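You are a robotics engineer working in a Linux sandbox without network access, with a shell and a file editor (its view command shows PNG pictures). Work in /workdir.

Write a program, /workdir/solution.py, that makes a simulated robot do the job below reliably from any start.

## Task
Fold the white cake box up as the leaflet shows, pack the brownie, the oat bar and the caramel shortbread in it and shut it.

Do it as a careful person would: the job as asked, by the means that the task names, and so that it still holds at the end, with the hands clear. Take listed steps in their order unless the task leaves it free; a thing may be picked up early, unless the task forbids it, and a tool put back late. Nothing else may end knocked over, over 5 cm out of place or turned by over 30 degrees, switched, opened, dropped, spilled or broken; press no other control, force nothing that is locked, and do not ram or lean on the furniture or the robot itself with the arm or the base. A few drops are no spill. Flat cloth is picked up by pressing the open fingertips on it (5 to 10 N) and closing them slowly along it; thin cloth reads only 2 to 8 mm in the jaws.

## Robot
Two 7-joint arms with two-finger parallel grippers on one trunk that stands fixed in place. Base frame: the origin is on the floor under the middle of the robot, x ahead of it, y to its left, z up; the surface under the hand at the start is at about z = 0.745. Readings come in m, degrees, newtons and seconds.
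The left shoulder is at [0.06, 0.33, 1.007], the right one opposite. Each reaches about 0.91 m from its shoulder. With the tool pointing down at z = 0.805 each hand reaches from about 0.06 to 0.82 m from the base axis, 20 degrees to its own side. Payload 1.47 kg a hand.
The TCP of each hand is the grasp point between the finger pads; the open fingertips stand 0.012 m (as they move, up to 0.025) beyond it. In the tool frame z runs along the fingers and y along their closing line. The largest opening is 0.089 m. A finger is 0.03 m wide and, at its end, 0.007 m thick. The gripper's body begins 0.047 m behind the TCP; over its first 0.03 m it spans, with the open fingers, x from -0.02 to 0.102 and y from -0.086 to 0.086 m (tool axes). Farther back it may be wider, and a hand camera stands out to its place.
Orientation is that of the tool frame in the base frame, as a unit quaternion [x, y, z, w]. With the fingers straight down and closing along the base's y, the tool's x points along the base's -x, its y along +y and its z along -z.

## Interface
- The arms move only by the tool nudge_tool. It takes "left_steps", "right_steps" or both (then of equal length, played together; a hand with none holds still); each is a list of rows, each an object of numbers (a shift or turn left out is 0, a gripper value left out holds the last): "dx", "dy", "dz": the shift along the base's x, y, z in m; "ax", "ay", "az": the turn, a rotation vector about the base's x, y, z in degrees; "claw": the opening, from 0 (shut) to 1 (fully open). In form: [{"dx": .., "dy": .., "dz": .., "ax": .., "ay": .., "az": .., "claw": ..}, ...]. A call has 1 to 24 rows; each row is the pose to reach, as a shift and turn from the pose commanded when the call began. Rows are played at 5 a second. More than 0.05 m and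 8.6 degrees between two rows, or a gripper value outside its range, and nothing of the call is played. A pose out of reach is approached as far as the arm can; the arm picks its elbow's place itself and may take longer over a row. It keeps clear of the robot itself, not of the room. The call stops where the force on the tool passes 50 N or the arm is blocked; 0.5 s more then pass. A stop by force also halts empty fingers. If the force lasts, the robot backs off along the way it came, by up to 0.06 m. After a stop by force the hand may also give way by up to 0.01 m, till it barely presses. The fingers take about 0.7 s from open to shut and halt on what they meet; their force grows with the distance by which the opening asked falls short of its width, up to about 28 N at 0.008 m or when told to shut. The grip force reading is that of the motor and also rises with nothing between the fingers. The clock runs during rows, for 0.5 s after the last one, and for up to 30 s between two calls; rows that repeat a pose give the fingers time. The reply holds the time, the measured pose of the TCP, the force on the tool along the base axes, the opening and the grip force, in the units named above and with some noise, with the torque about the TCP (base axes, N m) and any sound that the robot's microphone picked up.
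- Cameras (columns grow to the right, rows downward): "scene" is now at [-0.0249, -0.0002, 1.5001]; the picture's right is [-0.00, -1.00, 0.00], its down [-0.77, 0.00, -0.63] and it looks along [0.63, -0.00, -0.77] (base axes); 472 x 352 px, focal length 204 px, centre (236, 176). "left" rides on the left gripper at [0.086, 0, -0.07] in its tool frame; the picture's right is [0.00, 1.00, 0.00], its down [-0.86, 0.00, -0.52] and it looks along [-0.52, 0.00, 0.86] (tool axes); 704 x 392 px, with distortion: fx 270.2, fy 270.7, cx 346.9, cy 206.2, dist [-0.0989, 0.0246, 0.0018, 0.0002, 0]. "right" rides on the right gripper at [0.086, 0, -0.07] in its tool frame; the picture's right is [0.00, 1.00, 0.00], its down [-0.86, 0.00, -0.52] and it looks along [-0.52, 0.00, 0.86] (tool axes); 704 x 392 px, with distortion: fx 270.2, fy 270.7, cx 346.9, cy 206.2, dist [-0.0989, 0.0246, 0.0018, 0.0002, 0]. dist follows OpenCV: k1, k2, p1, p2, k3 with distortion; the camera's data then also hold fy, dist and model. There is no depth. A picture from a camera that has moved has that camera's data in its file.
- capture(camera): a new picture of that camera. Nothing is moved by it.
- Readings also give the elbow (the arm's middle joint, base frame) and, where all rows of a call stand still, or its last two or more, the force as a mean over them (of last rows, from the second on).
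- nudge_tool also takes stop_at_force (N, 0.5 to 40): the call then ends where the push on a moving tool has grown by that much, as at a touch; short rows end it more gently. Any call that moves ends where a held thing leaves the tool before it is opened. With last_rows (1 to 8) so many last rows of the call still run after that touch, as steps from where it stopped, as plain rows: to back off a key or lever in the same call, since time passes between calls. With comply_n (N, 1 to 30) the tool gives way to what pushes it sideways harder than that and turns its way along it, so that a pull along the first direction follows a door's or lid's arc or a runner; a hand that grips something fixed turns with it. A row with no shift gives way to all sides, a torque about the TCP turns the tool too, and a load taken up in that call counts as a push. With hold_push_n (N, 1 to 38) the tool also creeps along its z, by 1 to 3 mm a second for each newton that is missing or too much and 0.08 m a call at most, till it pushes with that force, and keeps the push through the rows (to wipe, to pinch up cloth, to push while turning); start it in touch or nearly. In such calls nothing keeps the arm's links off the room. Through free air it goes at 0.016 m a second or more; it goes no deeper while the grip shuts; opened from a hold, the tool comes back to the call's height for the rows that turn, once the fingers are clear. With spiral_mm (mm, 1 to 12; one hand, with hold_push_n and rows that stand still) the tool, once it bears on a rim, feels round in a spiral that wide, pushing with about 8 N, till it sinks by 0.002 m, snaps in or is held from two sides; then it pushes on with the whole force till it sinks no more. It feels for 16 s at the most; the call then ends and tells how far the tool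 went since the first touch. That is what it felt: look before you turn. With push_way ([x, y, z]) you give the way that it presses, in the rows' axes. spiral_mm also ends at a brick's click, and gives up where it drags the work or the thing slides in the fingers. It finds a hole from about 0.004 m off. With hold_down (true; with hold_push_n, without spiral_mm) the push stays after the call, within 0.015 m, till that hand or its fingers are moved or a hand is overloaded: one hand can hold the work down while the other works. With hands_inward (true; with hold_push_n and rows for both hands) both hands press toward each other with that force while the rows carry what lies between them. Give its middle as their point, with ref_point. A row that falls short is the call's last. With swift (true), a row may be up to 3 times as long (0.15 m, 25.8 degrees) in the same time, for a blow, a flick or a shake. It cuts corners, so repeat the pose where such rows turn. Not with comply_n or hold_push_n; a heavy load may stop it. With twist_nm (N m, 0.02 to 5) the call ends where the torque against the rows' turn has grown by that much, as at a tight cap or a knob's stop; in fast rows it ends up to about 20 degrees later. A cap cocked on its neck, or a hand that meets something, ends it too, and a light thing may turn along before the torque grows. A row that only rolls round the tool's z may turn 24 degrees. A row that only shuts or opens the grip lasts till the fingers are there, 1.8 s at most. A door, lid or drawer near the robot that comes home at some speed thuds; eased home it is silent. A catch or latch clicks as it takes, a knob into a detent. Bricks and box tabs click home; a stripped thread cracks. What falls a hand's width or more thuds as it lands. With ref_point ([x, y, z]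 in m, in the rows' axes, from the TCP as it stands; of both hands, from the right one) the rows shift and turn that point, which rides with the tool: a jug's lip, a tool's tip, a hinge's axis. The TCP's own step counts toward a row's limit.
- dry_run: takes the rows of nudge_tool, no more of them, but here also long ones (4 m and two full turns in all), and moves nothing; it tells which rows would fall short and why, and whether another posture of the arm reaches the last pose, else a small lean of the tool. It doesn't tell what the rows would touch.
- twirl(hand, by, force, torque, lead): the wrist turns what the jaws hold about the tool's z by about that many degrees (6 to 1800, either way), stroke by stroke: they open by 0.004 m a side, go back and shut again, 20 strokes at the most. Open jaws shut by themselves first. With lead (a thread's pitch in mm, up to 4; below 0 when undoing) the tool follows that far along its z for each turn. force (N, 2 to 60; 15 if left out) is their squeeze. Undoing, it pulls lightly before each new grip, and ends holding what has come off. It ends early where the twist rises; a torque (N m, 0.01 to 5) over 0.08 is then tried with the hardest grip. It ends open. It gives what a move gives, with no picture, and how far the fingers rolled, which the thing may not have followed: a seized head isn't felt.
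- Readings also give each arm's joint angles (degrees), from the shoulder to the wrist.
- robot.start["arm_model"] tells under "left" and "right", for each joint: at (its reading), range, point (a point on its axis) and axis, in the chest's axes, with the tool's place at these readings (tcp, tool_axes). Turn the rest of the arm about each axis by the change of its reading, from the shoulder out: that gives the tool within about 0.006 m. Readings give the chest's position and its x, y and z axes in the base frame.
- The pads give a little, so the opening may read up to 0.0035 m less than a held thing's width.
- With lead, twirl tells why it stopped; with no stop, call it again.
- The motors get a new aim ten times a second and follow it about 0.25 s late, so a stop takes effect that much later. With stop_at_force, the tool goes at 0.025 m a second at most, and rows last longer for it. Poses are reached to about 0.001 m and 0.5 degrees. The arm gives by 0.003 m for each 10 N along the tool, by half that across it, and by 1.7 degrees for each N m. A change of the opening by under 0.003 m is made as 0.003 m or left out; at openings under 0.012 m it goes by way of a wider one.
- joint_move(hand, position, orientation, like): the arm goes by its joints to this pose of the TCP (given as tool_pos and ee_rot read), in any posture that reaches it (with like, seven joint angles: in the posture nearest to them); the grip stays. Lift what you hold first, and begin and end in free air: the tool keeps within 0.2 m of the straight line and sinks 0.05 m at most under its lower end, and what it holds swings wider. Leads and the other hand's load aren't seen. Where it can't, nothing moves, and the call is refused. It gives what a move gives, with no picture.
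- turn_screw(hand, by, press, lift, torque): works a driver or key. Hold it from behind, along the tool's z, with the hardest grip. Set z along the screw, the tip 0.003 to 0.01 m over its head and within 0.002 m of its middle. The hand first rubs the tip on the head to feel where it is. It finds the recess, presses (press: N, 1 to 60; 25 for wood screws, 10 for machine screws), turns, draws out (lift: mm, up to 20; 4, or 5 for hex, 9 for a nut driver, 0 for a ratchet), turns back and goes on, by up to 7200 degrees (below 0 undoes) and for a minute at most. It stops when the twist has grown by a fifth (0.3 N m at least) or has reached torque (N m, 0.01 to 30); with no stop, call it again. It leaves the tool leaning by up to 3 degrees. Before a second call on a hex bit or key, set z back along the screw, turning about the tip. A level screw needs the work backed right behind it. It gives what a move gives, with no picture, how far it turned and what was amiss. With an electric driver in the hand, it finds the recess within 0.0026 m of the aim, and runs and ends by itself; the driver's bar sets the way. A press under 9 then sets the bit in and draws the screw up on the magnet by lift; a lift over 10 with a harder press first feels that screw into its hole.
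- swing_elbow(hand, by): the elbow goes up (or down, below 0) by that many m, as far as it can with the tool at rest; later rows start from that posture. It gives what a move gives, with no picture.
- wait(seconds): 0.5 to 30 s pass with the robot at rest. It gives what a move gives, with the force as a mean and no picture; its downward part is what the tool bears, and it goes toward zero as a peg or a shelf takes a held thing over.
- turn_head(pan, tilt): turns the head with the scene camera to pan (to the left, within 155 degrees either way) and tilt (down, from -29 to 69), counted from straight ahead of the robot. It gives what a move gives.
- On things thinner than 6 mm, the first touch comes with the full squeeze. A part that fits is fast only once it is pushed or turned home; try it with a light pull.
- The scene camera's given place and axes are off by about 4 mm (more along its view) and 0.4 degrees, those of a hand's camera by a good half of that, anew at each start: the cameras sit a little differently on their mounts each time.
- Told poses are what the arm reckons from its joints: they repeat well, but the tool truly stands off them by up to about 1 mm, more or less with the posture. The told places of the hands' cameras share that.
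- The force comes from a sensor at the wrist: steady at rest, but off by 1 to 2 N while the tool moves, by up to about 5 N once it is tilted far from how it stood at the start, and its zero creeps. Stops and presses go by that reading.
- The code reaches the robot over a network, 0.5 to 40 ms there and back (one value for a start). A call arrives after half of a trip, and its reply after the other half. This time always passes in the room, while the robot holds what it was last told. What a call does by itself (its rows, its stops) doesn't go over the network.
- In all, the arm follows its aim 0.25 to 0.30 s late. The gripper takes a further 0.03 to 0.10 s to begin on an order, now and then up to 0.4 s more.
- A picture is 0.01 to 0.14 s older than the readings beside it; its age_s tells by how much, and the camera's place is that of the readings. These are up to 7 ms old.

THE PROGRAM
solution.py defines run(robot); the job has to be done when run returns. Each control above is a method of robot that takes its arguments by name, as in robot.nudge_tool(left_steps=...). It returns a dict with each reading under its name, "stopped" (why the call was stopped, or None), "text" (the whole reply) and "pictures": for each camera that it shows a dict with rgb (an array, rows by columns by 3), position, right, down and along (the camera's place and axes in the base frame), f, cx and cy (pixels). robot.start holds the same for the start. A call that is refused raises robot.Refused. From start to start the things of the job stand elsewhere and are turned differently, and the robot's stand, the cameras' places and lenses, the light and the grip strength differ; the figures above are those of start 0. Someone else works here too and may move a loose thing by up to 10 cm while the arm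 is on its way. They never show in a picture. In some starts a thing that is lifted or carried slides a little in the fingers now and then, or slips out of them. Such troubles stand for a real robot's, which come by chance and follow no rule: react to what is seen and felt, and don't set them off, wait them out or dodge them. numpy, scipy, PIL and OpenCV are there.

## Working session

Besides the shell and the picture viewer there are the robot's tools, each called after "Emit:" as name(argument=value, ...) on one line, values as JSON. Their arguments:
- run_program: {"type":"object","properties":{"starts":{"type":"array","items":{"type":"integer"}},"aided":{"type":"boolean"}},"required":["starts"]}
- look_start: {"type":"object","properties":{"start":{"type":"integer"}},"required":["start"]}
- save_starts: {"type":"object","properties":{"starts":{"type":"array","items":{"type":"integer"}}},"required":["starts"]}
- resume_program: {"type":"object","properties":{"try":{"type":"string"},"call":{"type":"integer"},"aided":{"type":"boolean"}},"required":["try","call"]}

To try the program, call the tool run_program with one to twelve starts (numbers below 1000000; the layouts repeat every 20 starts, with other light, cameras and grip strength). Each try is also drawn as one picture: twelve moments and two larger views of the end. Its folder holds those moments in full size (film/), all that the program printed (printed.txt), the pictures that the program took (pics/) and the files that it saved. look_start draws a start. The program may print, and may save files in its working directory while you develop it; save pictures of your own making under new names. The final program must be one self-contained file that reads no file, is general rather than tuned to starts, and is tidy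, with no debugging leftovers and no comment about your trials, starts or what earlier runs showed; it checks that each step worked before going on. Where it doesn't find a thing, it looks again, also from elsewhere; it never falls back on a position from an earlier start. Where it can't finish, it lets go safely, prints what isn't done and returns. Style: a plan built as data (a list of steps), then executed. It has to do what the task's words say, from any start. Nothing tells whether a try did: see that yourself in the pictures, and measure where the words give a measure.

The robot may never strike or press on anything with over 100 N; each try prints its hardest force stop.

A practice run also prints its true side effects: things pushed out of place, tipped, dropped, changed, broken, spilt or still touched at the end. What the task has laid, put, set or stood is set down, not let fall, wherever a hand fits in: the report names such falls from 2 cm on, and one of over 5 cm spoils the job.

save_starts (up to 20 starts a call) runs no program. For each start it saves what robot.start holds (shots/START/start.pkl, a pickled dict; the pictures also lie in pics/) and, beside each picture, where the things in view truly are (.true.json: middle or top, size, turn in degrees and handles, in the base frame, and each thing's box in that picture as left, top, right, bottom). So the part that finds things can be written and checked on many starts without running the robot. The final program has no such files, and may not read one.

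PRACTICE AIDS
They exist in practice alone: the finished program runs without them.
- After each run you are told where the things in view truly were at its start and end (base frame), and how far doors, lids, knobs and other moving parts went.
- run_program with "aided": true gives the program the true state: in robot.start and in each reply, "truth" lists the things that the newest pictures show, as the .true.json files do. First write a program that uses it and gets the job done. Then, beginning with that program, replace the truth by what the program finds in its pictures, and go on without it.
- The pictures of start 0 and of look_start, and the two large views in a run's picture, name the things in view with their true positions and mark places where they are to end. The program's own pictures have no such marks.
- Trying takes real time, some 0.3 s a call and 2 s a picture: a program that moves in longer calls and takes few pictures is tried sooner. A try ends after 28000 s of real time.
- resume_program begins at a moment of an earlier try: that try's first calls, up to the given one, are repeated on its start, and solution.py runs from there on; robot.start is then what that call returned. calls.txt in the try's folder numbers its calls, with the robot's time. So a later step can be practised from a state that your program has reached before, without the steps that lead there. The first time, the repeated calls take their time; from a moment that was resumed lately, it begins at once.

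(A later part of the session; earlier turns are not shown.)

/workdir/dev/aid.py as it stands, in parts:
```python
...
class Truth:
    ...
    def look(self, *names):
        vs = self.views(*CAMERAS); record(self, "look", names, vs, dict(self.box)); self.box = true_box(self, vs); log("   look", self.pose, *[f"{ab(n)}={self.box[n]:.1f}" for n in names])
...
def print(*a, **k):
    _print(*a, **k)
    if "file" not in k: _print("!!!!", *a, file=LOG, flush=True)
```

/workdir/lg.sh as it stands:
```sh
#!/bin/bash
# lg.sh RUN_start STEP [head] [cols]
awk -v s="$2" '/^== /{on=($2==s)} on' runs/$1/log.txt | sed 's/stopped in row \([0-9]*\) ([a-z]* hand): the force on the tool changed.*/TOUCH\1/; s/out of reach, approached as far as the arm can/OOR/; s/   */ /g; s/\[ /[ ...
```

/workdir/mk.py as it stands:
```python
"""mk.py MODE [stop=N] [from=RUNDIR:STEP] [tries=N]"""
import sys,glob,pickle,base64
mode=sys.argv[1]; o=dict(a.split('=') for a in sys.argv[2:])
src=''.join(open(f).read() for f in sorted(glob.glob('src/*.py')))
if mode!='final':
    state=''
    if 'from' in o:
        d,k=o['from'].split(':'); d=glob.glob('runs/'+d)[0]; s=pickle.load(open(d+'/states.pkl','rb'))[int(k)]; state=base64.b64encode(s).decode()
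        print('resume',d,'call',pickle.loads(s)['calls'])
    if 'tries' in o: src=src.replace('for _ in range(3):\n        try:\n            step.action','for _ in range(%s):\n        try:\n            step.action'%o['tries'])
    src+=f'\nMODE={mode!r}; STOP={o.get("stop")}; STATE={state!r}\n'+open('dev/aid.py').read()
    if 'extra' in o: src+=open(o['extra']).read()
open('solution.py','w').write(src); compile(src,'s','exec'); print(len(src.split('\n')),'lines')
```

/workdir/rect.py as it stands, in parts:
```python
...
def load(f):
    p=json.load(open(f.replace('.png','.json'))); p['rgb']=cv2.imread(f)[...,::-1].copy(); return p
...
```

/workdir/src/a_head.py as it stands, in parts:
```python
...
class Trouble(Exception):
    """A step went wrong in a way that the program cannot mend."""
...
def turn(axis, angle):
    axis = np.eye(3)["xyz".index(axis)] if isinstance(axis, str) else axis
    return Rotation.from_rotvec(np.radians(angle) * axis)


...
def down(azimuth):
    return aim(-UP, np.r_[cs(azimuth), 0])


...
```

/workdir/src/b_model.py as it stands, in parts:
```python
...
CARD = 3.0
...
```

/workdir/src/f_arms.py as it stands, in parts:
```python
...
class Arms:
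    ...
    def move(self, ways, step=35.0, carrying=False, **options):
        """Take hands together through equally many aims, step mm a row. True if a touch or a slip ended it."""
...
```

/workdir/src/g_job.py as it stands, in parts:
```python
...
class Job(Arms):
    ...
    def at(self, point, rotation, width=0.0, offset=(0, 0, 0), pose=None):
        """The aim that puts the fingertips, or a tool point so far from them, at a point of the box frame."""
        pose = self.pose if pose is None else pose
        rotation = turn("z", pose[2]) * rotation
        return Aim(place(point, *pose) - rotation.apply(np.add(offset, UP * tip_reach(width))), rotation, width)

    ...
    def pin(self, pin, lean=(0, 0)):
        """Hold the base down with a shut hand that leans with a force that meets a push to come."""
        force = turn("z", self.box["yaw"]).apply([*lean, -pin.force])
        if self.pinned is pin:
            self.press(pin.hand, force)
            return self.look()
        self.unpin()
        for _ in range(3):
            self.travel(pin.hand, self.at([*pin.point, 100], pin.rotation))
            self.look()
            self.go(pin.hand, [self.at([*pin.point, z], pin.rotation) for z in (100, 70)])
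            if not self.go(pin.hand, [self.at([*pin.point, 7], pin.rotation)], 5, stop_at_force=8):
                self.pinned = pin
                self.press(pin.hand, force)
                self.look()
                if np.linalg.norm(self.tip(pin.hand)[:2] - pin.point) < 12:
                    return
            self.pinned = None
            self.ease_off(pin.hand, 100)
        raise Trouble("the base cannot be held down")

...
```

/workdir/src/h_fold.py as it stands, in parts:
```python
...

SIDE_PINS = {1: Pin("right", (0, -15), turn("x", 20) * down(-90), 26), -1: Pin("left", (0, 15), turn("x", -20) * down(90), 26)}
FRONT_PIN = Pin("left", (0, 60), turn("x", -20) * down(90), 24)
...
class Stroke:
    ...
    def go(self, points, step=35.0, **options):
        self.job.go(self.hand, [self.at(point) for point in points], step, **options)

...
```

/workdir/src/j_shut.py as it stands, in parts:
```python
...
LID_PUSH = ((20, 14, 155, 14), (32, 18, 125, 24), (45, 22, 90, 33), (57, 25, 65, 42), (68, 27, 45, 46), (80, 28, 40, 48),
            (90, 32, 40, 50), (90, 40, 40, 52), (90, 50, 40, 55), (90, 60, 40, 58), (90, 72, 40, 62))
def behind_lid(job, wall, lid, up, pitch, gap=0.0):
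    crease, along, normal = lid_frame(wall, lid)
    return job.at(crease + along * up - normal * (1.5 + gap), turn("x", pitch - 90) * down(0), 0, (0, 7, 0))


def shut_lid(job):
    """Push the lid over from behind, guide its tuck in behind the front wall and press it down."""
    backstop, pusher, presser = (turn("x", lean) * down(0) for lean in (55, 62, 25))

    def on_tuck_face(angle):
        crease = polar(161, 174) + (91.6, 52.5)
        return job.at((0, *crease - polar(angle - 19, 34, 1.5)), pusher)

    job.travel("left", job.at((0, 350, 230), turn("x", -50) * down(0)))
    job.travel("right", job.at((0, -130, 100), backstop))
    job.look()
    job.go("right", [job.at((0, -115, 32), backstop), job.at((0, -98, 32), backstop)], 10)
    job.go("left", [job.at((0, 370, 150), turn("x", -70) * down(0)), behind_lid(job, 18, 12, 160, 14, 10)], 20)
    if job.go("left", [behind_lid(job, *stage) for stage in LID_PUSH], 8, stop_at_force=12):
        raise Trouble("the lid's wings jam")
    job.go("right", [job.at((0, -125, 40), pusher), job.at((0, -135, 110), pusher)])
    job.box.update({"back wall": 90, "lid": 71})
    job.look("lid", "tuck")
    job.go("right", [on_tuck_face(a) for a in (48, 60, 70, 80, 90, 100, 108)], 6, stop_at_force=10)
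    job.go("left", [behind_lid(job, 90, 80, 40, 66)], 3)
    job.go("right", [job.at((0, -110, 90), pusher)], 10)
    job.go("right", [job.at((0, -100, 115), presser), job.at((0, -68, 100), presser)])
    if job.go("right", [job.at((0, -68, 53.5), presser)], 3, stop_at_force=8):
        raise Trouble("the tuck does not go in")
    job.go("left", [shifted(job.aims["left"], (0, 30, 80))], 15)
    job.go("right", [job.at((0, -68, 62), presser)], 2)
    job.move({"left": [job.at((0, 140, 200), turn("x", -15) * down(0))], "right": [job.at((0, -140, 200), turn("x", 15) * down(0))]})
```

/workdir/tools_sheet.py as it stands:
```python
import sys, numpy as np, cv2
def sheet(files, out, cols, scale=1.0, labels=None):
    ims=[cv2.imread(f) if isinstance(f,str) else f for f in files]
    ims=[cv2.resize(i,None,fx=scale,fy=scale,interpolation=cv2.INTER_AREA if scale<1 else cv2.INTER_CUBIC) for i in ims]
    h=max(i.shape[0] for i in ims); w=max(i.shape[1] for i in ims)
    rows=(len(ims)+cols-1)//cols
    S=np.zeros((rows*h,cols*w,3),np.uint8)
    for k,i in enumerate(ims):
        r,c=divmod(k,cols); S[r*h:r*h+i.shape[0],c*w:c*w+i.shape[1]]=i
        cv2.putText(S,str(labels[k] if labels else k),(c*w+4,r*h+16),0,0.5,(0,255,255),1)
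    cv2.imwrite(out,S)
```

```bash
cd /workdir; ./lg.sh 061_start0 2 24 110 | tail -18;  ./lg.sh 061_start0 11 22 110 | tail -12; grep -n "def run" -A24 runs/050_start2/solution.py | cut -c1-230
```

```text
 41 53s R [1.2 -15.3 7.7] F[-3.8 -1.9 24.8] j7=110
 42 54s R [1.2 -15.3 7.7] F[-2.6 -1.1 26.6] j7=110
 look [482.4 149.2 0.2]
 46 56s L [158.1 -15.4 20.1] F[-0.2 -0.2 0. ] j7=24
 47 57s L [158.3 -15.1 4.8] F[-0.1 -0.2 0.1] j7=24
 48 59s L [153.9 -15.4 0.2] F[2.7 -0.7 4.5] j7=24
 49 61s L [152.3 -15.2 0.1] F[10.1 -1.3 2.4] j7=25 R [1.3 -15.5 7.6] F[-7.3 -1.2 27. ] j7=110
 50 62s L [152.2 -15.2 0.3] F[14.6 -2.1 0.4] j7=25
 51 63s L [152.2 -15.1 0.2] F[14. -1.8 1.9] j7=25
 52 66s L [141.9 -14.3 30.5] F[12.9 -0.9 3.2] j7=25 fS=36
 53 67s L [158. -14.9 25. ] F[-0.2 -0.2 -0.4] j7=24 R [0.6 -15.2 7.7] F[-3.6 0.3 26.8] j7=109 fS=14
 54 69s L [158.9 20.3 2.7] F[-0.2 -0.2 0.2] j7=21
 55 72s L [142.4 20.3 24.7] F[4.7 -0.4 -2.3] j7=21 fS=36
 56 74s L [105.7 20.4 40.9] F[3.3 -0.4 0.8] j7=11 fS=85
 57 76s L [72.5 20.1 25.1] F[5.5 0.8 16.3] j7=10 fBE=-11 fFE=-11 fS=141
 58 78s L [68.5 19.9 19.4] F[8.2 0.8 19.8] j7=10 fBE=-46 fFE=-46 fS=152
 59 79s L [66.3 20. 14.7] F[13.5 -0.3 14. ] j7=10 fBE=-76 fFE=-76 fS=160
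 60 82s L [117.6 19.7 37.5] F[-0. -0.3 0.1] j7=12 fBE=-36 fFE=-36 fS=85
 264 433s R [-0. 25. 3.6] F[-0.3 -0.3 25.5] j7=46
 265 434s R [-0.2 24.9 3.5] F[0.3 -1.2 28.2] j7=46
 look [475.4 154.1 0.5]
 269 436s L [-0.1 381.5 20.5] F[0.2 0.1 0.5] j7=56
 270 437s L [-0.4 381.3 5.5] F[0.1 -0.1 0.2] j7=55
 271 439s L [0.6 376.1 0.2] F[-0.6 2.9 5. ] j7=55
 272 440s L [0.5 373.7 0.4] F[-0.3 3.6 6.6] j7=56 R [-0.1 24.4 3.5] F[-0.7 -4.7 28.4] j7=46
 273 442s L [0.6 373.5 0.4] F[1.8 9.2 2.9] j7=56
 274 445s L [0.1 357.4 82.6] F[0.3 10.8 3.3] j7=63 BW=3 lid=17 T=6
 275 447s L [-0.1 318.9 145.6] F[0.2 3.8 2.3] j7=70 lid=38
 276 450s L [-0.8 387.2 130.3] F[0. 0. 0.2] j7=60 BW=0 lid=11 T=1
 look [475.4 154. 0.5] lid=10.8 T=1.3
250:def run(robot):
251-    g=Rig(robot); g.snap('left'); g.snap('right'); g.frame_truth(); g.w['right']=0; g.w['left']=0
252-    g.show=('BW','lid','LF','LLW','RLW')
253-    rb=rot('x',62)*down(0)
254-    def say(t): g.snap('scene'); g.snap('right'); g.say(t,'left'); g.say('     R','right')
255-    r2=rot('x',25)*down(0)
256-    g.go(right=[g.P([0,-100,110],r2,0),g.P([0,-65,90],r2,0)]); say('above')
257-    for z in (72,64,58,54,51):
258-        g.go(right=[g.P([0,-68,z],r2,0)],step=3,stop_at_force=10); say(f'z {z}')
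259-    p,r=g.cmd['left']; g.go(left=[(p+[0,20,60],r,0)]); say('left off')
260-    g.go(right=[g.P([0,-68,62],r2,0)],step=2); say('right up')
261-    g.go(right=[g.P([0,-80,120],r2,0)]); say('right off')
262-    robot.wait(seconds=10); say('later')
```

```bash
cd /workdir; grep -n "def run" -A24 runs/049_start2/solution.py | cut -c1-260; cut -c1-150 runs/049_start2/printed.txt | grep -v "^truly" | head -40; grep -n "def run" -A50 runs/048_start2/solution.py | tail -26 | cut -c1-260; cut -c1-150 runs/048_start2/printed.txt | tail -22
```

```text
250:def run(robot):
251-    g=Rig(robot); g.snap('left'); g.snap('right'); g.frame_truth(); g.w['right']=0; g.w['left']=0
252-    g.show=('BW','lid','LF','LLW','RLW')
253-    rb=rot('x',62)*down(0)
254-    def say(t): g.snap('scene'); g.snap('right'); g.say(t,'left'); g.say('     R','right')
255-    g.go(right=[g.P([0,-125,40],rb,0),g.P([0,-135,110],rb,0)]); say('away')
256-    def on(psi,a,rad=34,off=0):
257-        hinge=np.array([91.6-174*cs(psi)[0],52.5+174*cs(psi)[1]]); c,s=cs(a-psi)
258-        q=hinge+rad*np.array([-c,-s])+(1.5+off)*np.array([-s,c])
259-        return g.P([0,*q],rb,0)
260-    for part in ((48,60,70),(80,90),(100,108)):
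261-        why=g.go(right=[on(19,a) for a in part],step=6,stop_at_force=10); say(str(part))
262-    for l in (76,80,83):
263-        g.go(left=[push_lid(g,90,l,40,62+(l-72)/2)],step=3,stop_at_force=10); say(f'l {l}')
264-    g.go(right=[g.P([0,-110,90],rb,0)]); say('off')
frame [505.3 150.7 745. ] -0.31
away tip [ 0.4 63.3 63.7] err [-0.4 -0.2  0.3] F [0.6 0.9 3.9] w 0.0 BW=90 LLW=90 lid=70 LF=48 RLW=90 | [ 0 -1  1] 0 t0 
     R tip [  -0.1 -134.5  110. ] err [0.  0.5 0.1] F [-0.6 -0.1  0.1] w 0.0 BW=90 LLW=90 lid=70 LF=48 RLW=90 | [ 0 -1  1] 0 t0 
(48, 60, 70) tip [-0.2 64.  63. ] err [-1.   0.5 -0.4] F [0.4 1.4 1.9] w 0.0 BW=90 LLW=90 lid=74 LF=64 RLW=90 | [ 0 -1  1] 0 t0 
     R tip [  0.5 -95.9  83.2] err [ 0.6 -0.4 -0.4] F [-0.5 -1.5  0.6] w 0.0 BW=90 LLW=90 lid=74 LF=64 RLW=90 | [ 0 -1  1] 0 t0 
(80, 90) tip [-0.2 64.3 63.3] err [-1.   0.8 -0.1] F [-0.2  2.4  2.2] w 0.0 BW=88 LLW=90 lid=76 LF=81 RLW=90 | [ 0 -1  1] 0 t0 
     R tip [  0.2 -85.9  77.3] err [ 0.3 -0.5 -0.1] F [-0.8 -2.7  0.7] w 0.0 BW=88 LLW=90 lid=76 LF=81 RLW=90 | [ 0 -1  1] 0 t0 
(100, 108) tip [ 0.  64.8 63.6] err [-0.8  1.2  0.2] F [0.1 3.3 2.6] w 0.0 BW=86 LLW=90 lid=77 LF=99 RLW=90 | [0 0 1] 0 t0 
     R tip [  0.8 -76.4  74.7] err [ 0.9 -1.3 -0.4] F [-1.1 -3.7  0.8] w 0.0 BW=86 LLW=90 lid=77 LF=99 RLW=90 | [0 0 1] 0 t0 
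l 76 tip [ 0.4 61.2 63.2] err [0.4 1.7 2.6] F [-1.4  4.7  7.8] w 0.0 BW=89 LLW=90 lid=74 LF=105 RLW=90 | [0 0 1] 0 t0 
     R tip [  1.2 -76.8  74. ] err [ 1.3 -1.7 -1.1] F [-1.1 -4.2 -0.3] w 0.0 BW=89 LLW=90 lid=74 LF=105 RLW=90 | [0 0 1] 0 t0 
l 80 tip [ 0.3 60.1 62.9] err [0.3 1.3 4.8] F [-2.5  5.1 12.8] w 0.0 BW=90 LLW=90 lid=74 LF=107 RLW=90 | [1 0 1] 0 t0 
     R tip [  1.4 -77.3  73.3] err [ 1.4 -2.2 -1.7] F [-0.6 -4.  -1.5] w 0.0 BW=90 LLW=90 lid=74 LF=107 RLW=90 | [1 0 1] 0 t0 
l 83 tip [ 0.9 59.8 62.4] err [0.9 1.3 6.2] F [-4.6  4.8 17.8] w 0.0 BW=90 LLW=90 lid=74 LF=107 RLW=90 | [1 0 1] 0 t0 
     R tip [  1.4 -77.6  72.9] err [ 1.4 -2.4 -2.1] F [-0.3 -3.8 -2.2] w 0.0 BW=90 LLW=90 lid=74 LF=107 RLW=90 | [1 0 1] 0 t0 
off tip [ 0.8 58.6 58.7] err [0.7 0.1 2.5] F [1.4 1.6 5.6] w 0.0 BW=90 LLW=90 lid=82 LF=95 RLW=90 | [1 0 1] 0 t0 
     R tip [  -0.3 -108.9   89.5] err [-0.3  1.1 -0.5] F [-0.8  0.2  0.2] w 0.0 BW=90 LLW=90 lid=82 LF=95 RLW=90 | [1 0 1] 0 t0 
250:def run(robot):
251-    g=Rig(robot); g.snap('left'); g.snap('right'); g.frame_truth(); g.w['right']=0; g.w['left']=0
252-    h='left'; g.show=('BW','lid','LF')
253-    at=lambda *a,**k:tuck_at(g,*a,**k)
254-    g.w['left']=60; g.hold('right',29,(3.5,0)); g.snap('right'); g.frame_truth()
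255-    for sx in (1,-1):
256-        g.snap('scene'); wing(g,h,sx,1); g.snap(h); g.snap('scene')
257-        if sx>0:
258-            o,e,n=lid_frame(g.A['back wall'],g.A['lid'])
259-            g.go(left=[g.P(o+e*260,aim(-e,n),60),g.P(o+e*250+[-120,0,0],aim(-e,[-1,0,0]),60)]); g.hold('right',29,(-3.5,0)); g.snap(h); g.snap('right'); g.frame_truth(); print(g.last['left_joint angles'])
260-    g.hold('right',25); g.snap('right'); g.frame_truth()
261-    g.show=('BW','lid','LF','LLW','RLW','LBE','RBE')
262-    bw,lam=g.A['back wall'],g.A['lid']; o,e,n=lid_frame(bw,lam)
263-    g.go(left=[g.P(o+e*270+[-60,0,0],aim(-e,n),60),at(bw,lam,0,60,96),at(bw,lam,0,60,24)]+[at(bw,lam,0,w,24) for w in(45,30,15,3,0,0)]); g.say('gripped',h)
264-    g.go(left=[at(bw,lam,a,0,24,1) for a in range(10,107,6)]); g.say('twist',h); g.snap('scene')
265-    g.go(left=[at(bw,lam,a,0,24,1) for a in range(100,49,-6)]); g.say('back',h)
266-    g.go(left=[at(bw,lam,50,w,24) for w in(10,20,40)]+[at(bw,lam,50,40,90)]); g.say('free',h); g.snap(h); g.snap('scene')
267-    unpin(g,'right',100); g.snap('right'); g.frame_truth()
268-    rb=rot('x',55)*down(0)
269-    g.go(right=[g.P([0,-130,100],rb,0),g.P([0,-110,32],rb,0),g.P([0,-98,32],rb,0)]); g.say('backstop','right')
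270-    g.go(left=[g.P([0,350,230],rot('x',-50)*down(0),0),push_lid(g,18,12,160,14,10)]); g.say('behind',h); g.snap(h)
271-    for part in (((20,14,155,14),(32,18,125,24)),((45,22,90,33),(57,25,65,42)),((68,27,45,46),(80,28,40,48)),((90,32,40,50),),((90,40,40,52),(90,50,40,55)),((90,60,40,58),(90,72,40,62))):
272-        why=g.go(left=[push_lid(g,*p) for p in part],step=8,stop_at_force=12); g.snap('scene'); g.say(f'{part[-1]}',h); print('    R',g.force('right'))
273-        if why: break
274-    g.snap('right'); g.snap(h)
free tip [-99.9 329.4 177.6] err [ 0.   1.4 -0.9] F [-0.2  0.4  0.6] w 44.4 BW=26 LLW=90 lid=11 | [0 0 1] 0 t0 
 hold 2 tip [ 4.6 26.9  3.7] err [-0.3  0.   0.1] F [-0.1 -1.2 26.2] w 0.0 BW=26 LLW=90 lid=11 | [-1  0  1] 0 t0 
frame [509.4 155.8 745. ] -0.17
gripped tip [ -0.2 297.1 142.2] err [-0.1  1.7 -0.6] F [-0.8  1.7  1.6] w 3.2 BW=26 LBE=88 LLW=90 lid=11 RBE=88 | [0 0 1] 0 t0 
twist tip [ -0.2 258.9 142.8] err [-0.3  0.5 -0.4] F [-2.1 -0.   0. ] w 4.9 BW=21 LBE=88 LLW=90 lid=16 LF=99 RBE=88 | [0 0 1] 0 t0 
back tip [ -0.1 278.2 152.5] err [-0.   0.6 -0.3] F [ 0.9 -1.4 -0.7] w 3.2 BW=25 LBE=88 LLW=90 lid=12 LF=51 RBE=88 | [0 0 1] 0 t0 
free tip [ -0.4 282.1 217.3] err [-0.4  0.9 -0.9] F [-0.2  0.3  0.2] w 40.0 BW=25 LBE=88 LLW=90 lid=11 LF=49 RBE=88 | [0 0 1] 0 t0 
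frame [505.4 153.4 745. ] -0.32
backstop tip [ -0.2 -97.7  31.7] err [-0.2  0.3 -0.3] F [-0.5 -0.3  0.4] w 0.0 LLW=90 lid=11 LF=48 RLW=90 | [0 0 1] 0 t0 
behind tip [ -0.4 287.   80.3] err [-0.4  0.9 -0.2] F [-0.2  0.5  0.7] w 0.0 LLW=90 lid=11 LF=48 RLW=90 | [0 0 1] 0 t0 
(32, 18, 125, 24) tip [ -0.4 220.3 116.8] err [-0.3  1.2 -0.2] F [-0.2  0.9  0.5] w 0.0 BW=36 LBE=88 LLW=90 lid=13 LF=48 RLW=90 | [0 0 1] 0 t0 
    R [-0.8  0.1  0.4]
(57, 25, 65, 42) tip [ -0.2 135.7 103.9] err [-0.2  1.2  0.6] F [-0.   1.3  0.5] w 0.0 BW=58 LBE=88 LLW=90 lid=20 LF=48 RBE=88 RLW=90 | [ 1 -2  2] 0 t
    R [-0.7 -0.5  0.2]
(80, 28, 40, 48) tip [-0.6 95.9 86.2] err [-0.5  1.3  0.6] F [0.3 1.8 0.9] w 0.0 BW=80 LBE=89 LLW=90 lid=22 LF=48 RBE=89 RLW=90 | [ 0 -2  1] 0 t0 
    R [-0.8 -1.  -0.2]
(90, 32, 40, 50) tip [-0.2 78.3 82.6] err [-0.1  1.3 -0.2] F [0.2 2.1 0.6] w 0.0 BW=90 LBE=90 LLW=90 lid=24 RBE=90 RLW=90 | [ 0 -2  2] 0 t0 
    R [-0.7 -1.5 -0.1]
(90, 50, 40, 55) tip [ 0.9 69.3 76.4] err [0.9 1.7 1. ] F [-0.6  2.5  3.4] w 0.0 BW=90 LBE=90 LLW=90 lid=42 RBE=90 RLW=90 | [ 0 -2  1] 0 t0 
    R [-0.6 -1.6 -0.2]
(90, 72, 40, 62) tip [ 0.8 60.8 63.5] err [0.8 0.7 0.5] F [0.4 2.9 4. ] w 0.0 BW=90 LBE=90 LLW=90 lid=71 LF=48 RBE=90 RLW=90 | [ 0 -2  1] 0 t0 
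    R [-0.7 -2.2  0. ]
```

```bash
cd /workdir; cut -c1-170 runs/051_start2/printed.txt | grep -v "^truly" | head -30; for s in 0 17 8; do for k in 16 17 18; do ./lg.sh 061_start$s $k 30 150 | grep -o "w[0-9.]*/[1-9][0-9]*\|w[45][0-9.]*/0\|left the tool" | head -12 | tr '\n' ' '; echo; done; done
```

```text
frame [517.8 151.6 745. ] -1.13
jump right None [15.3, -2.8, -3.7, 123.0, -0.3, 59.8, 12.0] [-0.2 -0.3 -0.4]
jump left None [2.4, -16.2, 1.8, 128.2, 0.4, 68.0, 4.1] [ 0.   0.2 -0.5]
brownie [0.055, 0.055, 0.024] 131.0
 short 0 w 55.1 grip 0.0 0.3 [0.1, 0.1, 0.1]
    up w 55.1 grip 0.0 [0.1, 0.1, -0.2] [0.614, -0.191, 0.765]
 short -1 w 56.300000000000004 grip 0.0 0.1 [-0.1, 0.1, 0.0]
    up w 56.300000000000004 grip 0.1 [-0.1, 0.0, -0.2] [0.614, -0.191, 0.765]
 short 1 w 54.800000000000004 grip 0.1 0.8 [0.0, 0.0, 0.0]
    up w 54.800000000000004 grip 0.0 [0.0, 0.2, -0.6] [0.614, -0.191, 0.768]
 short 2 w 53.1 grip 0.0 0.6 [0.2, -0.1, 0.9]
    up w 52.8 grip 0.4 [0.0, 0.2, -0.5] [0.614, -0.191, 0.773]
oat bar [0.085, 0.045, 0.022] 124.0
 short 1 w 44.699999999999996 grip 0.1 0.7 [0.0, -0.1, 0.2]
    up w 44.699999999999996 grip 0.0 [0.0, 0.0, -0.6] [0.541, -0.244, 0.773]
 short 2 w 44.1 grip 0.0 1.9 [0.0, 0.0, 0.6]
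    up w 44.1 grip 2.1 [-0.1, 0.1, -0.7] [0.542, -0.245, 0.773]
 short 3 w 44.1 grip 0.1 3.0 [-0.3, -0.1, 0.5]
    up w 43.5 grip 3.3 [-0.2, 0.0, -0.7] [0.541, -0.244, 0.773]
caramel shortbread [0.072, 0.042, 0.022] 129.0
 short 1 w 41.5 grip 0.0 2.6 [0.0, 0.0, 0.2]
    up w 41.5 grip 2.5 [-0.1, -0.1, -0.8] [0.469, -0.297, 0.774]
 short 2 w 41.5 grip 0.2 4.5 [-0.1, -0.2, 0.2]
    up w 41.5 grip 4.2 [-0.3, 0.0, -0.7] [0.469, -0.298, 0.774]
 short 3 w 41.5 grip 0.0 6.2 [-0.1, 0.0, 0.2]
    up w 41.5 grip 5.9 [0.1, 0.0, -0.8] [0.469, -0.298, 0.774]
 short 4 w 41.2 grip 0.0 7.9 [0.0, -0.1, 0.2]
    up w 41.2 grip 8.7 [-0.1, 0.0, -0.6] [0.47, -0.298, 0.774]
w55.9/0 w52.4/1 left the tool w52.0/1 w58.0/0 w51.5/2 left the tool w51.3/1 w58.0/0 w49.9/2 w57.5/0 w57.5/0 
w47.1/0 w43.7/3 left the tool w43.7/3 w43.7/3 w43.7/3 w43.7/3 w43.7/3 w52.4/0 w52.4/0 w52.4/0 
w59.6/0 w59.6/0 w59.6/0 w44.9/0 w41.6/5 w46.5/0 w41.6/2 left the tool w41.6/2 w46.7/0 w41.6/4 w41.6/3 
w56.4/0 w52.0/1 w57.6/0 w50.8/2 left the tool w50.8/2 w58.0/0 w50.4/2 w58.4/0 w58.4/0 w58.4/0 w58.4/0 
w46.8/0 w44.0/2 w48.8/0 w43.6/5 w43.6/5 w43.6/4 w43.6/4 w43.6/5 w52.4/0 w52.4/0 w52.4/0 
w59.2/0 w59.2/0 w59.2/0 w44.4/0 w41.6/4 w41.6/3 w41.6/3 w41.6/4 w41.6/3 w50.0/0 w50.0/0 w50.0/0 
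w55.9/0 w50.3/2 w58.5/0 w51.2/2 w58.0/0 w50.3/2 left the tool w50.0/2 w58.0/0 w58.0/0 w58.0/0 w58.0/0 
w46.7/0 w44.0/3 w44.0/3 w44.0/3 w44.0/3 w44.0/2 w52.0/0 w52.0/0 w52.0/0 
w44.9/0 w41.7/4 w41.7/4 w41.7/4 w41.7/4 w41.7/4 w49.6/0 w49.6/0 w49.6/0 
```

```bash
cd /workdir; python3 - <<'E'
p='src/j_shut.py'; s=open(p).read()
a=s.index('    job.look("lid", "tuck")'); b=s.index('    job.go("right", [job.at((0, -100, 115)')
s=s[:a]+'''    job.look("lid", "tuck")
    for _ in range(3):
        job.go("right", [on_tuck_face(a) for a in (40, 50, 60, 70, 80, 90, 100, 108)], 6)
        job.go("left", [behind_lid(job, 90, 76, 40, 64)], 3)
        job.move({"left": [behind_lid(job, 90, 82, 40, 67)], "right": [job.at((0, -76.5, 60), pusher)]}, 1.5)
        job.go("right", [job.at((0, -90, 68), pusher), job.at((0, -135, 110), pusher)], 6)
        job.box.update({"lid": 83, "tuck": 95})
        job.look("lid", "tuck")
        if job.box["tuck"] > 80:
            break
        job.go("left", [behind_lid(job, *LID_PUSH[-1])], 3)
    else:
        raise Trouble("the tuck does not go in")
'''+s[b:]
s=s.replace('''    if job.go("right", [job.at((0, -68, 53.5), presser)], 3, stop_at_force=8):
        raise Trouble("the tuck does not go in")
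''','''    if job.go("right", [job.at((0, -68, 53.5), presser)], 3, stop_at_force=10):
        raise Trouble("the lid does not go down")
''')
open(p,'w').write(s)
p='src/h_fold.py'; s=open(p).read()
s=s.replace('turn("x", -20) * down(90), 26)}','turn("x", -28) * down(90), 26)}')
open(p,'w').write(s)
p='src/g_job.py'; s=open(p).read()
s=s.replace('''            if not self.go(pin.hand, [self.at([*pin.point, 7], pin.rotation)], 5, stop_at_force=8):''','''            touching = self.at([*pin.point, CARD + 15 * abs(pin.rotation.as_matrix()[2, 0])], pin.rotation)
            if not self.go(pin.hand, [touching], 5, stop_at_force=8):''')
open(p,'w').write(s)
E
python3 mk.py truth tries=1 from=061_start0:19
```

```text
resume runs/061_start0 call 427
1280 lines
```

Emit:
resume_program(try="061_start0", call=427, aided=true)

```text
start 0: the program ran to its end; ended at 723 s after 28 calls; force stops 0; side effects: none; picture: runs/062_start0/film.png
truly, at the start (base frame, m): white cake box middle [0.584, 0.096, 0.746], turned 20.0 degrees; brownie middle [0.57, -0.277, 0.765], turned -58.0 degrees; white cake box inside top [0.583, 0.098, 0.748], turned 20.0 degrees; oat bar middle [0.65, -0.235, 0.764], turned -65.0 degrees; caramel shortbread middle [0.73, -0.193, 0.764], turned -60.0 degrees; white cake box left back ear middle [0.439, 0.168, 0.746], turned to 0.0 degrees (shut 90.0, open 0.0); white cake box left side middle [0.478, 0.058, 0.746], turned to 0.0 degrees (shut 90.0, open 0.0); serving slate middle [0.65, -0.235, 0.749], turned -62.0 degrees; white cake box left lid wing middle [0.409, 0.28, 0.746], turned to 0.0 degrees (shut 90.0, open 0.0); white cake box back wall middle [0.544, 0.206, 0.746], turned to -0.0 degrees (shut 90.0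, open 0.0); white cake box left front ear middle [0.518, -0.053, 0.746], turned to -0.0 degrees (shut 90.0, open 0.0); white cake box lid middle [0.506, 0.312, 0.746], turned to 0.0 degrees (shut 90.0, open 0.0); white cake box inner wall middle [0.643, -0.068, 0.746], turned to 0.0 degrees (shut 90.0, open 0.0); white cake box wall top middle [0.633, -0.041, 0.746], turned to -0.0 degrees (shut 90.0, open 0.0); white cake box front wall middle [0.624, -0.014, 0.746], turned to -0.0 degrees (shut 90.0, open 0.0)
truly, at the end (base frame, m): white cake box middle [0.476, 0.152, 0.746], turned 1.0 degrees; brownie middle [0.571, -0.276, 0.765], turned -58.0 degrees; white cake box wall top middle [0.477, 0.064, 0.798], turned to 81.4 degrees (shut 90.0, open 0.0); white cake box front wall middle [0.477, 0.06, 0.772], turned to 89.5 degrees (shut 90.0, open 0.0); white cake box back wall middle [0.474, 0.245, 0.772], turned to 87.6 degrees (shut 90.0, open 0.0); white cake box inner wall middle [0.477, 0.068, 0.773], turned to 97.7 degrees (shut 90.0, open 0.0); white cake box lid flap middle [0.477, 0.072, 0.774], turned to 86.5 degrees (shut 90.0, open 0.0); white cake box right front ear middle [0.534, 0.065, 0.772], turned to 89.6 degrees (shut 90.0, open 0.0); white cake box right back ear middle [0.533, 0.241, 0.772], turned to 89.7 degrees (shut 90.0, open 0.0); white cake box lid middle [0.476, 0.159, 0.796], turned to 93.2 degrees (shut 90.0, open 0.0); white cake box left lid wing middle [0.394, 0.155, 0.776], turned to 90.3 degrees (shut 90.0, open 0.0); white cake box right lid wing middle [0.557, 0.157, 0.776], turned to 90.3 degrees (shut 90.0, open 0.0); white cake box left side middle [0.389, 0.151, 0.772], turned to 89.4 degrees (shut 90.0, open 0.0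); white cake box right side middle [0.562, 0.153, 0.772], turned to 89.4 degrees (shut 90.0, open 0.0); serving slate middle [0.65, -0.235, 0.749], turned -62.0 degrees; cake box leaflet middle [0.878, 0.213, 0.878], turned -77.0 degrees
truly, parts that move: white cake box left back ear turns from 90 (shut) to 0 (open) degrees: 0 at the start, -78.4 to 156.8 on the way, 90 at the end; white cake box left side turns from 90 (shut) to 0 (open) degrees: 0 at the start, -1.3 to 161.2 on the way, 89.4 at the end; white cake box left lid wing turns from 90 (shut) to 0 (open) degrees: 0 at the start, 0 to 172 on the way, 90.3 at the end; white cake box back wall turns from 90 (shut) to 0 (open) degrees: -0 at the start, -0.6 to 90.5 on the way, 87.6 at the end; white cake box left front ear turns from 90 (shut) to 0 (open) degrees: -0 at the start, -78.5 to 156.8 on the way, 89.6 at the end; white cake box lid turns from 90 (shut) to 0 (open) degrees: 0 at the start, -0.3 to 93.2 on the way, 93.2 at the end; white cake box inner wall turns from 90 (shut) to 0 (open) degrees: 0 at the start, 0 to 126.6 on the way, 97.7 at the end; white cake box wall top turns from 90 (shut) to 0 (open) degrees: -0 at the start, -0 to 83.5 on the way, 81.4 at the end
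END None
```

```bash
cd /workdir; ./lg.sh 062_start0 19 30 150 | tail -15; python3 - <<'E'
import pickle,cv2,numpy as np
D=pickle.load(open('runs/062_start0/data.pkl','rb'))
ims=[]
for d in D[-3:]:
    row=[cv2.imdecode(v['png'],1)[...,::-1] for v in d['views']]
    row=[cv2.resize(i,(int(i.shape[1]*330/i.shape[0]),330)) for i in row]; ims.append(np.hstack(row))
cv2.imwrite('view/a.png',np.vstack(ims))
E
```

```text
 436 700s L [0.4 60.2 64.7] F[-0.5 0.8 3.9] j7=-9 nBE=90 BW=90 lid=69 fBE=90 |[0 -2 1] t0
 437 702s R [-0.1 -134.8 110. ] F[0.1 0.7 0.4] j7=-5 |[0 -3 1] t0
 look [475.6 152.4 1. ] lid=69.1 T=49.2
 441 705s R [0.7 -76.5 75. ] F[0.6 -3. 0.9] j7=-7 BW=86 lid=76 T=99
 442 706s L [0.8 61. 64.4] F[-1.7 2.8 8.9] j7=-7 BW=88 lid=74 T=104
 443 708s L [1.1 59.2 62.2] F[-1.9 2.8 10.6] j7=-4 R [0.5 -77.5 61.7] F[-0.7 -3.5 4.6] j7=-8 lid=77 T=107
 444 712s R [-0. -135.2 110.1] F[0.4 0.7 0.1] j7=-6 lid=81 T=94
 look [475.9 152.4 0.6] lid=80.9 T=94.5
 448 714s R [-0.4 -68.2 99.9] F[0.2 0.7 0.3] j7=37
 449 718s R [0.3 -67.9 53.7] F[0.5 0.5 1.6] j7=37 lid=93 T=87
 450 719s L [-0.4 88.5 137.9] F[-0.2 -0.6 -0.3] j7=-2
 451 721s R [-0.1 -68.1 62.2] F[0.2 0.6 0.2] j7=37
 452 723s L [-0.5 140.1 200.5] F[-0. -0.1 -0.4] j7=7 R [-0.5 -140.2 200.5] F[-0.2 0.6 -0.3] j7=33
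 look [475.6 152.2 0.9] BW=87.6 lid=93.2
!!!! END None
```

View /workdir/view/a.png

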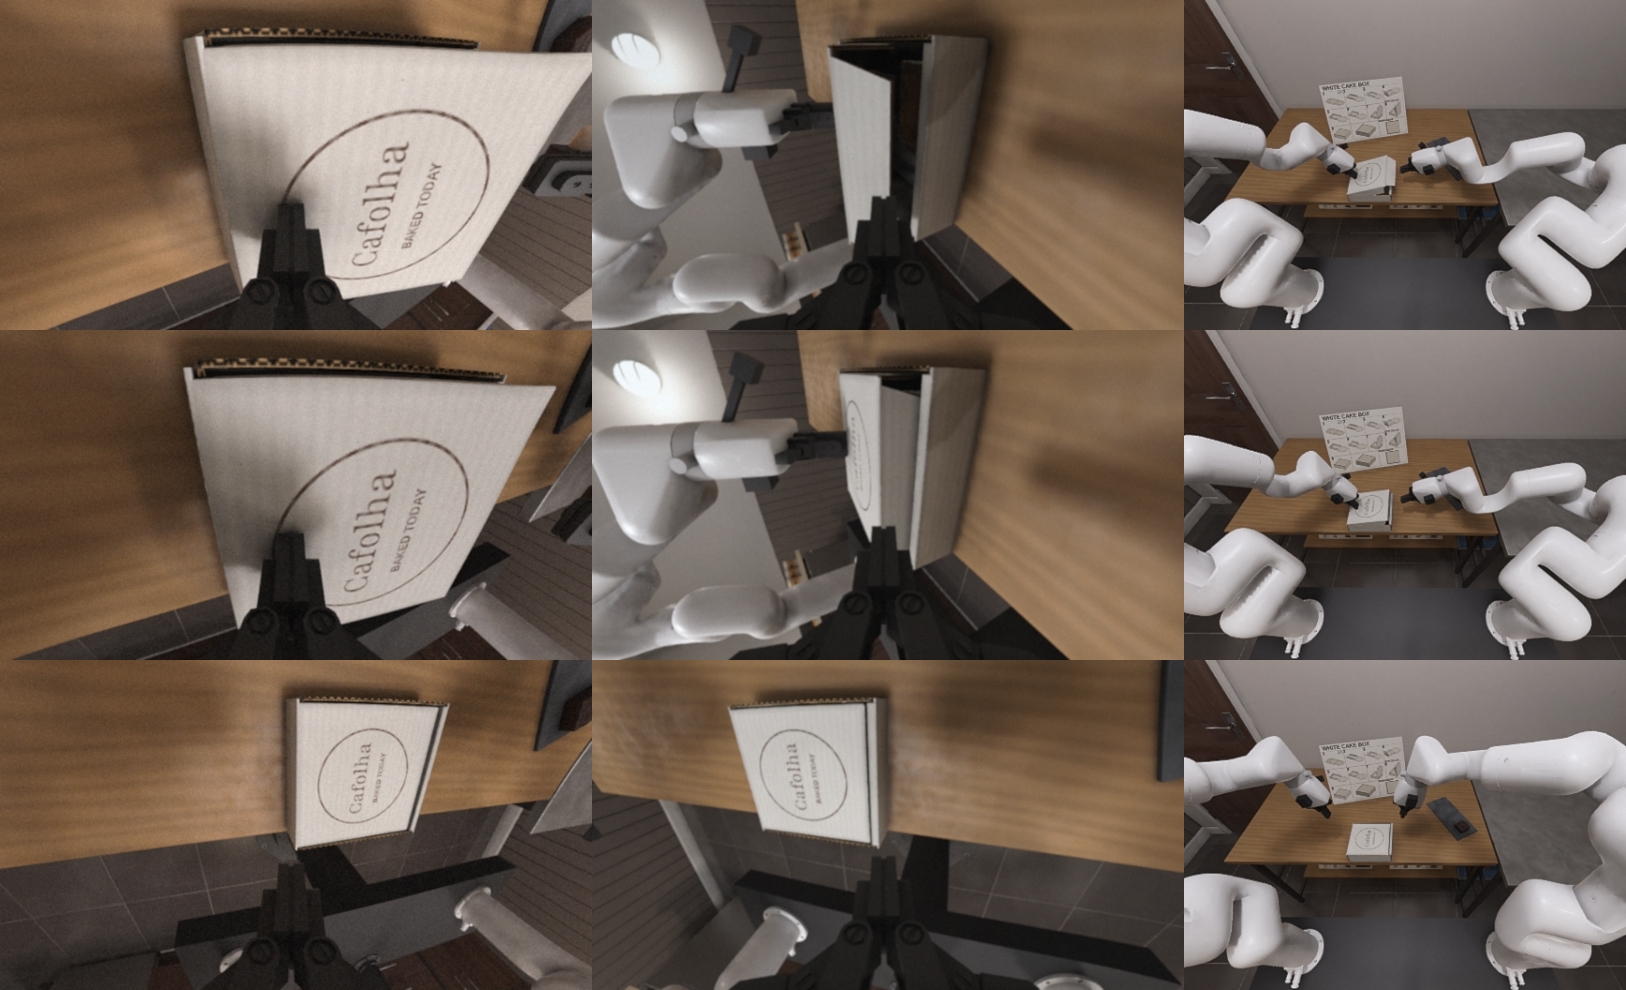

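```bash
cd /workdir; sed -i 's/job.at((0, -68, 53.5), presser)/job.at((0, -68, 55), presser)/' src/j_shut.py
cat vt.py t1.py; python3 - <<'E'
import pickle
D=pickle.load(open('runs/061_start17/data.pkl','rb'))
for i,d in enumerate(D): print(i,d['kind'][:2],d['step'][:24],d['args'] and len(d['args']),end=' | ')
E
```

```text
import pickle,glob,time,sys,os
import numpy as np,cv2
np.set_printoptions(precision=2,suppress=True,linewidth=200)
for f in sorted(glob.glob('/workdir/src/[a-d]*.py')): exec(compile(open(f).read(),f,'exec'))
from tools_sheet import sheet
def tip_reach(w): return 55.0*np.sin(np.arccos((w/2-9.0)/55.0))-29.9
def balls(last,cam):
    out=[]
    for h in HANDS:
        p=np.array(last[h+'_tool_pos'])*1000; r=Rotation.from_quat(last[h+'_ee_rot']); w=last[h+'_gripper_width']*1000; t=tip_reach(w)
        B=[((x,s*(w/2+y),t-z),rad) for s in(-1,1) for x,y,z,rad in((-8,3,6,11),(8,3,6,11),(0,6,22,19),(0,12,42,22),(0,20,62,24))]
        if cam!=h: B+=[((0,0,-90),55),((0,0,-150),50),((0,0,-210),50),((86,0,-65),28),((60,0,-110),25)]
        out+=[(p+r.apply(c),rad) for c,rad in B]
    return out
def mkviews(d,cams=None): return [View(c,p,balls(d['last'],c),np.zeros(6)) for c,p in d['pics'].items() if cams is None or c in cams]
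def draw(v,box,scale=1):
    im=cv2.resize(np.clip(v.rgb[...,::-1]*1.2,0,255).astype(np.uint8),None,fx=scale,fy=scale,interpolation=cv2.INTER_CUBIC); e=Edges(v,box)
    for p,s,st in zip(e.pixels,e.support(),e.stripe):
        cv2.circle(im,tuple(np.round(((p+.5)*scale-.5)*16).astype(int)),16,((255,0,0) if st else (0,255,0)) if s>.5 else (0,0,255),-1,cv2.LINE_AA,4)
    return im
def truth_pose(T):
    b=T['white cake box']; P={'left side':(-86.5,0),'right side':(86.5,0),'front wall':(0,-91.5),'back wall':(0,91.5)}
    A=[(0,0)];B=[b['centre'][:2]]
    for n,p in P.items():
        if n in T: A.append(p);B.append(T[n]['pivot'][:2])
    if 'lid' in T and 'back wall' in T and abs(T['back wall']['now'])<1 and abs(T['lid']['now'])<1: A+= [(0,229.4),(0,142.6)]; B+=[T['lid']['centre'][:2],T['lid']['pivot'][:2]]
    A=np.array(A,float);B=np.array(B)*1000;a=A-A.mean(0);b=B-B.mean(0)
    yaw=np.degrees(np.arctan2((a[:,0]*b[:,1]-a[:,1]*b[:,0]).sum(),(a*b).sum()))
    o=B.mean(0)-turn('z',yaw).apply(np.r_[A.mean(0),0])[:2]
    return np.r_[o,yaw]
from vt import *
ims=[]
for s in (0,3,5,7,8,10,12,13,14,17,19,6):
    D=pickle.load(open(f'runs/052_start{s}/data.pkl','rb')); tp=truth_pose({**D[1]['truth'],**D[2]['truth']})
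    b=dict(zip(POSE,tp)); W=mkviews(D[1],HANDS)+mkviews(D[2]); V=W+mkviews(D[0]); M={k:np.zeros(6) for k in('left','right','scene')}
    b=adjust(V,b,POSE,M); t=time.time()
    T=Table(V,b); p1=T.best_place(FOLDING_PRINT); p2=T.best_place(CLOSING_PRINT); way=T.way([b[k] for k in POSE],p1)
    print(s,np.array([b[k] for k in POSE])-tp,'edge',T.edge,np.array(p1),T.crowding(FOLDING_PRINT,p1),np.array(p2),T.crowding(CLOSING_PRINT,p2),way[10]-way[0],round(time.time()-t,1))
    im=cv2.cvtColor(np.clip(T.room*6,0,200).astype(np.uint8),cv2.COLOR_GRAY2BGR)
    for pose,fp,c in((tp,FLAT_PRINT,(255,0,0)),(way[14],FLAT_PRINT,(0,160,0)),(p1,FOLDING_PRINT,(0,0,255))):
        i,j=T.cell(place(fp,*pose)).T; im[i,j]=c
    im[int((T.edge-160)/4)]=(0,255,255); ims.append(im[::-1,::-1].copy())
sheet(ims,'view/a.png',4,1.5)
0 bl find the blank () | 1 bl find the blank () | 2 lo slide the blank to the w () | 3 lo slide the blank to the w () | 4 lo fold the far side up () | 5 lo fold the far side up () | 6 lo fold the far side up 3 | 7 lo fold the near side up () | 8 lo fold the near side up () | 9 lo fold the near side up 3 | 10 lo fold the near front ear  () | 11 lo fold the near front ear  () | 12 lo fold the near front ear  1 | 13 lo fold the far front ear i () | 14 lo fold the far front ear i 1 | 15 lo raise the front wall () | 16 lo raise the front wall () | 17 lo raise the front wall 3 | 18 lo roll the front wall over () | 19 lo roll the front wall over 3 | 20 lo slide the box to the pac () | 21 lo slide the box to the pac () | 22 lo fold the near back ear i () | 23 lo fold the near back ear i () | 24 lo fold the near back ear i 1 | 25 lo fold the far back ear in () | 26 lo fold the far back ear in 1 | 27 lo lift the lid () | 28 lo lift the lid () | 29 lo lift the lid 2 | 30 lo raise the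 back wall () | 31 lo raise the back wall 3 | 32 lo fold the far wing () | 33 lo fold the far wing 1 | 34 lo fold the near wing () | 35 lo fold the near wing 1 | 36 lo fold the tuck () | 37 lo fold the tuck 1 | 38 ca pack the brownie 1 | 39 ca pack the brownie 1 | 40 lo pack the brownie () | 41 ca pack the brownie 1 | 42 ca pack the oat bar 1 | 43 ca pack the oat bar 1 | 44 lo pack the oat bar () | 45 ca pack the oat bar 1 | 46 ca pack the caramel shortbr 1 | 47 ca pack the caramel shortbr 1 | 48 lo pack the caramel shortbr () | 49 ca pack the caramel shortbr 1 | 50 lo shut the lid () | 51 lo shut the lid 2 | 52 lo shut the lid 2 | 53 lo shut the lid () | 54 lo shut the lid 2 | 
```

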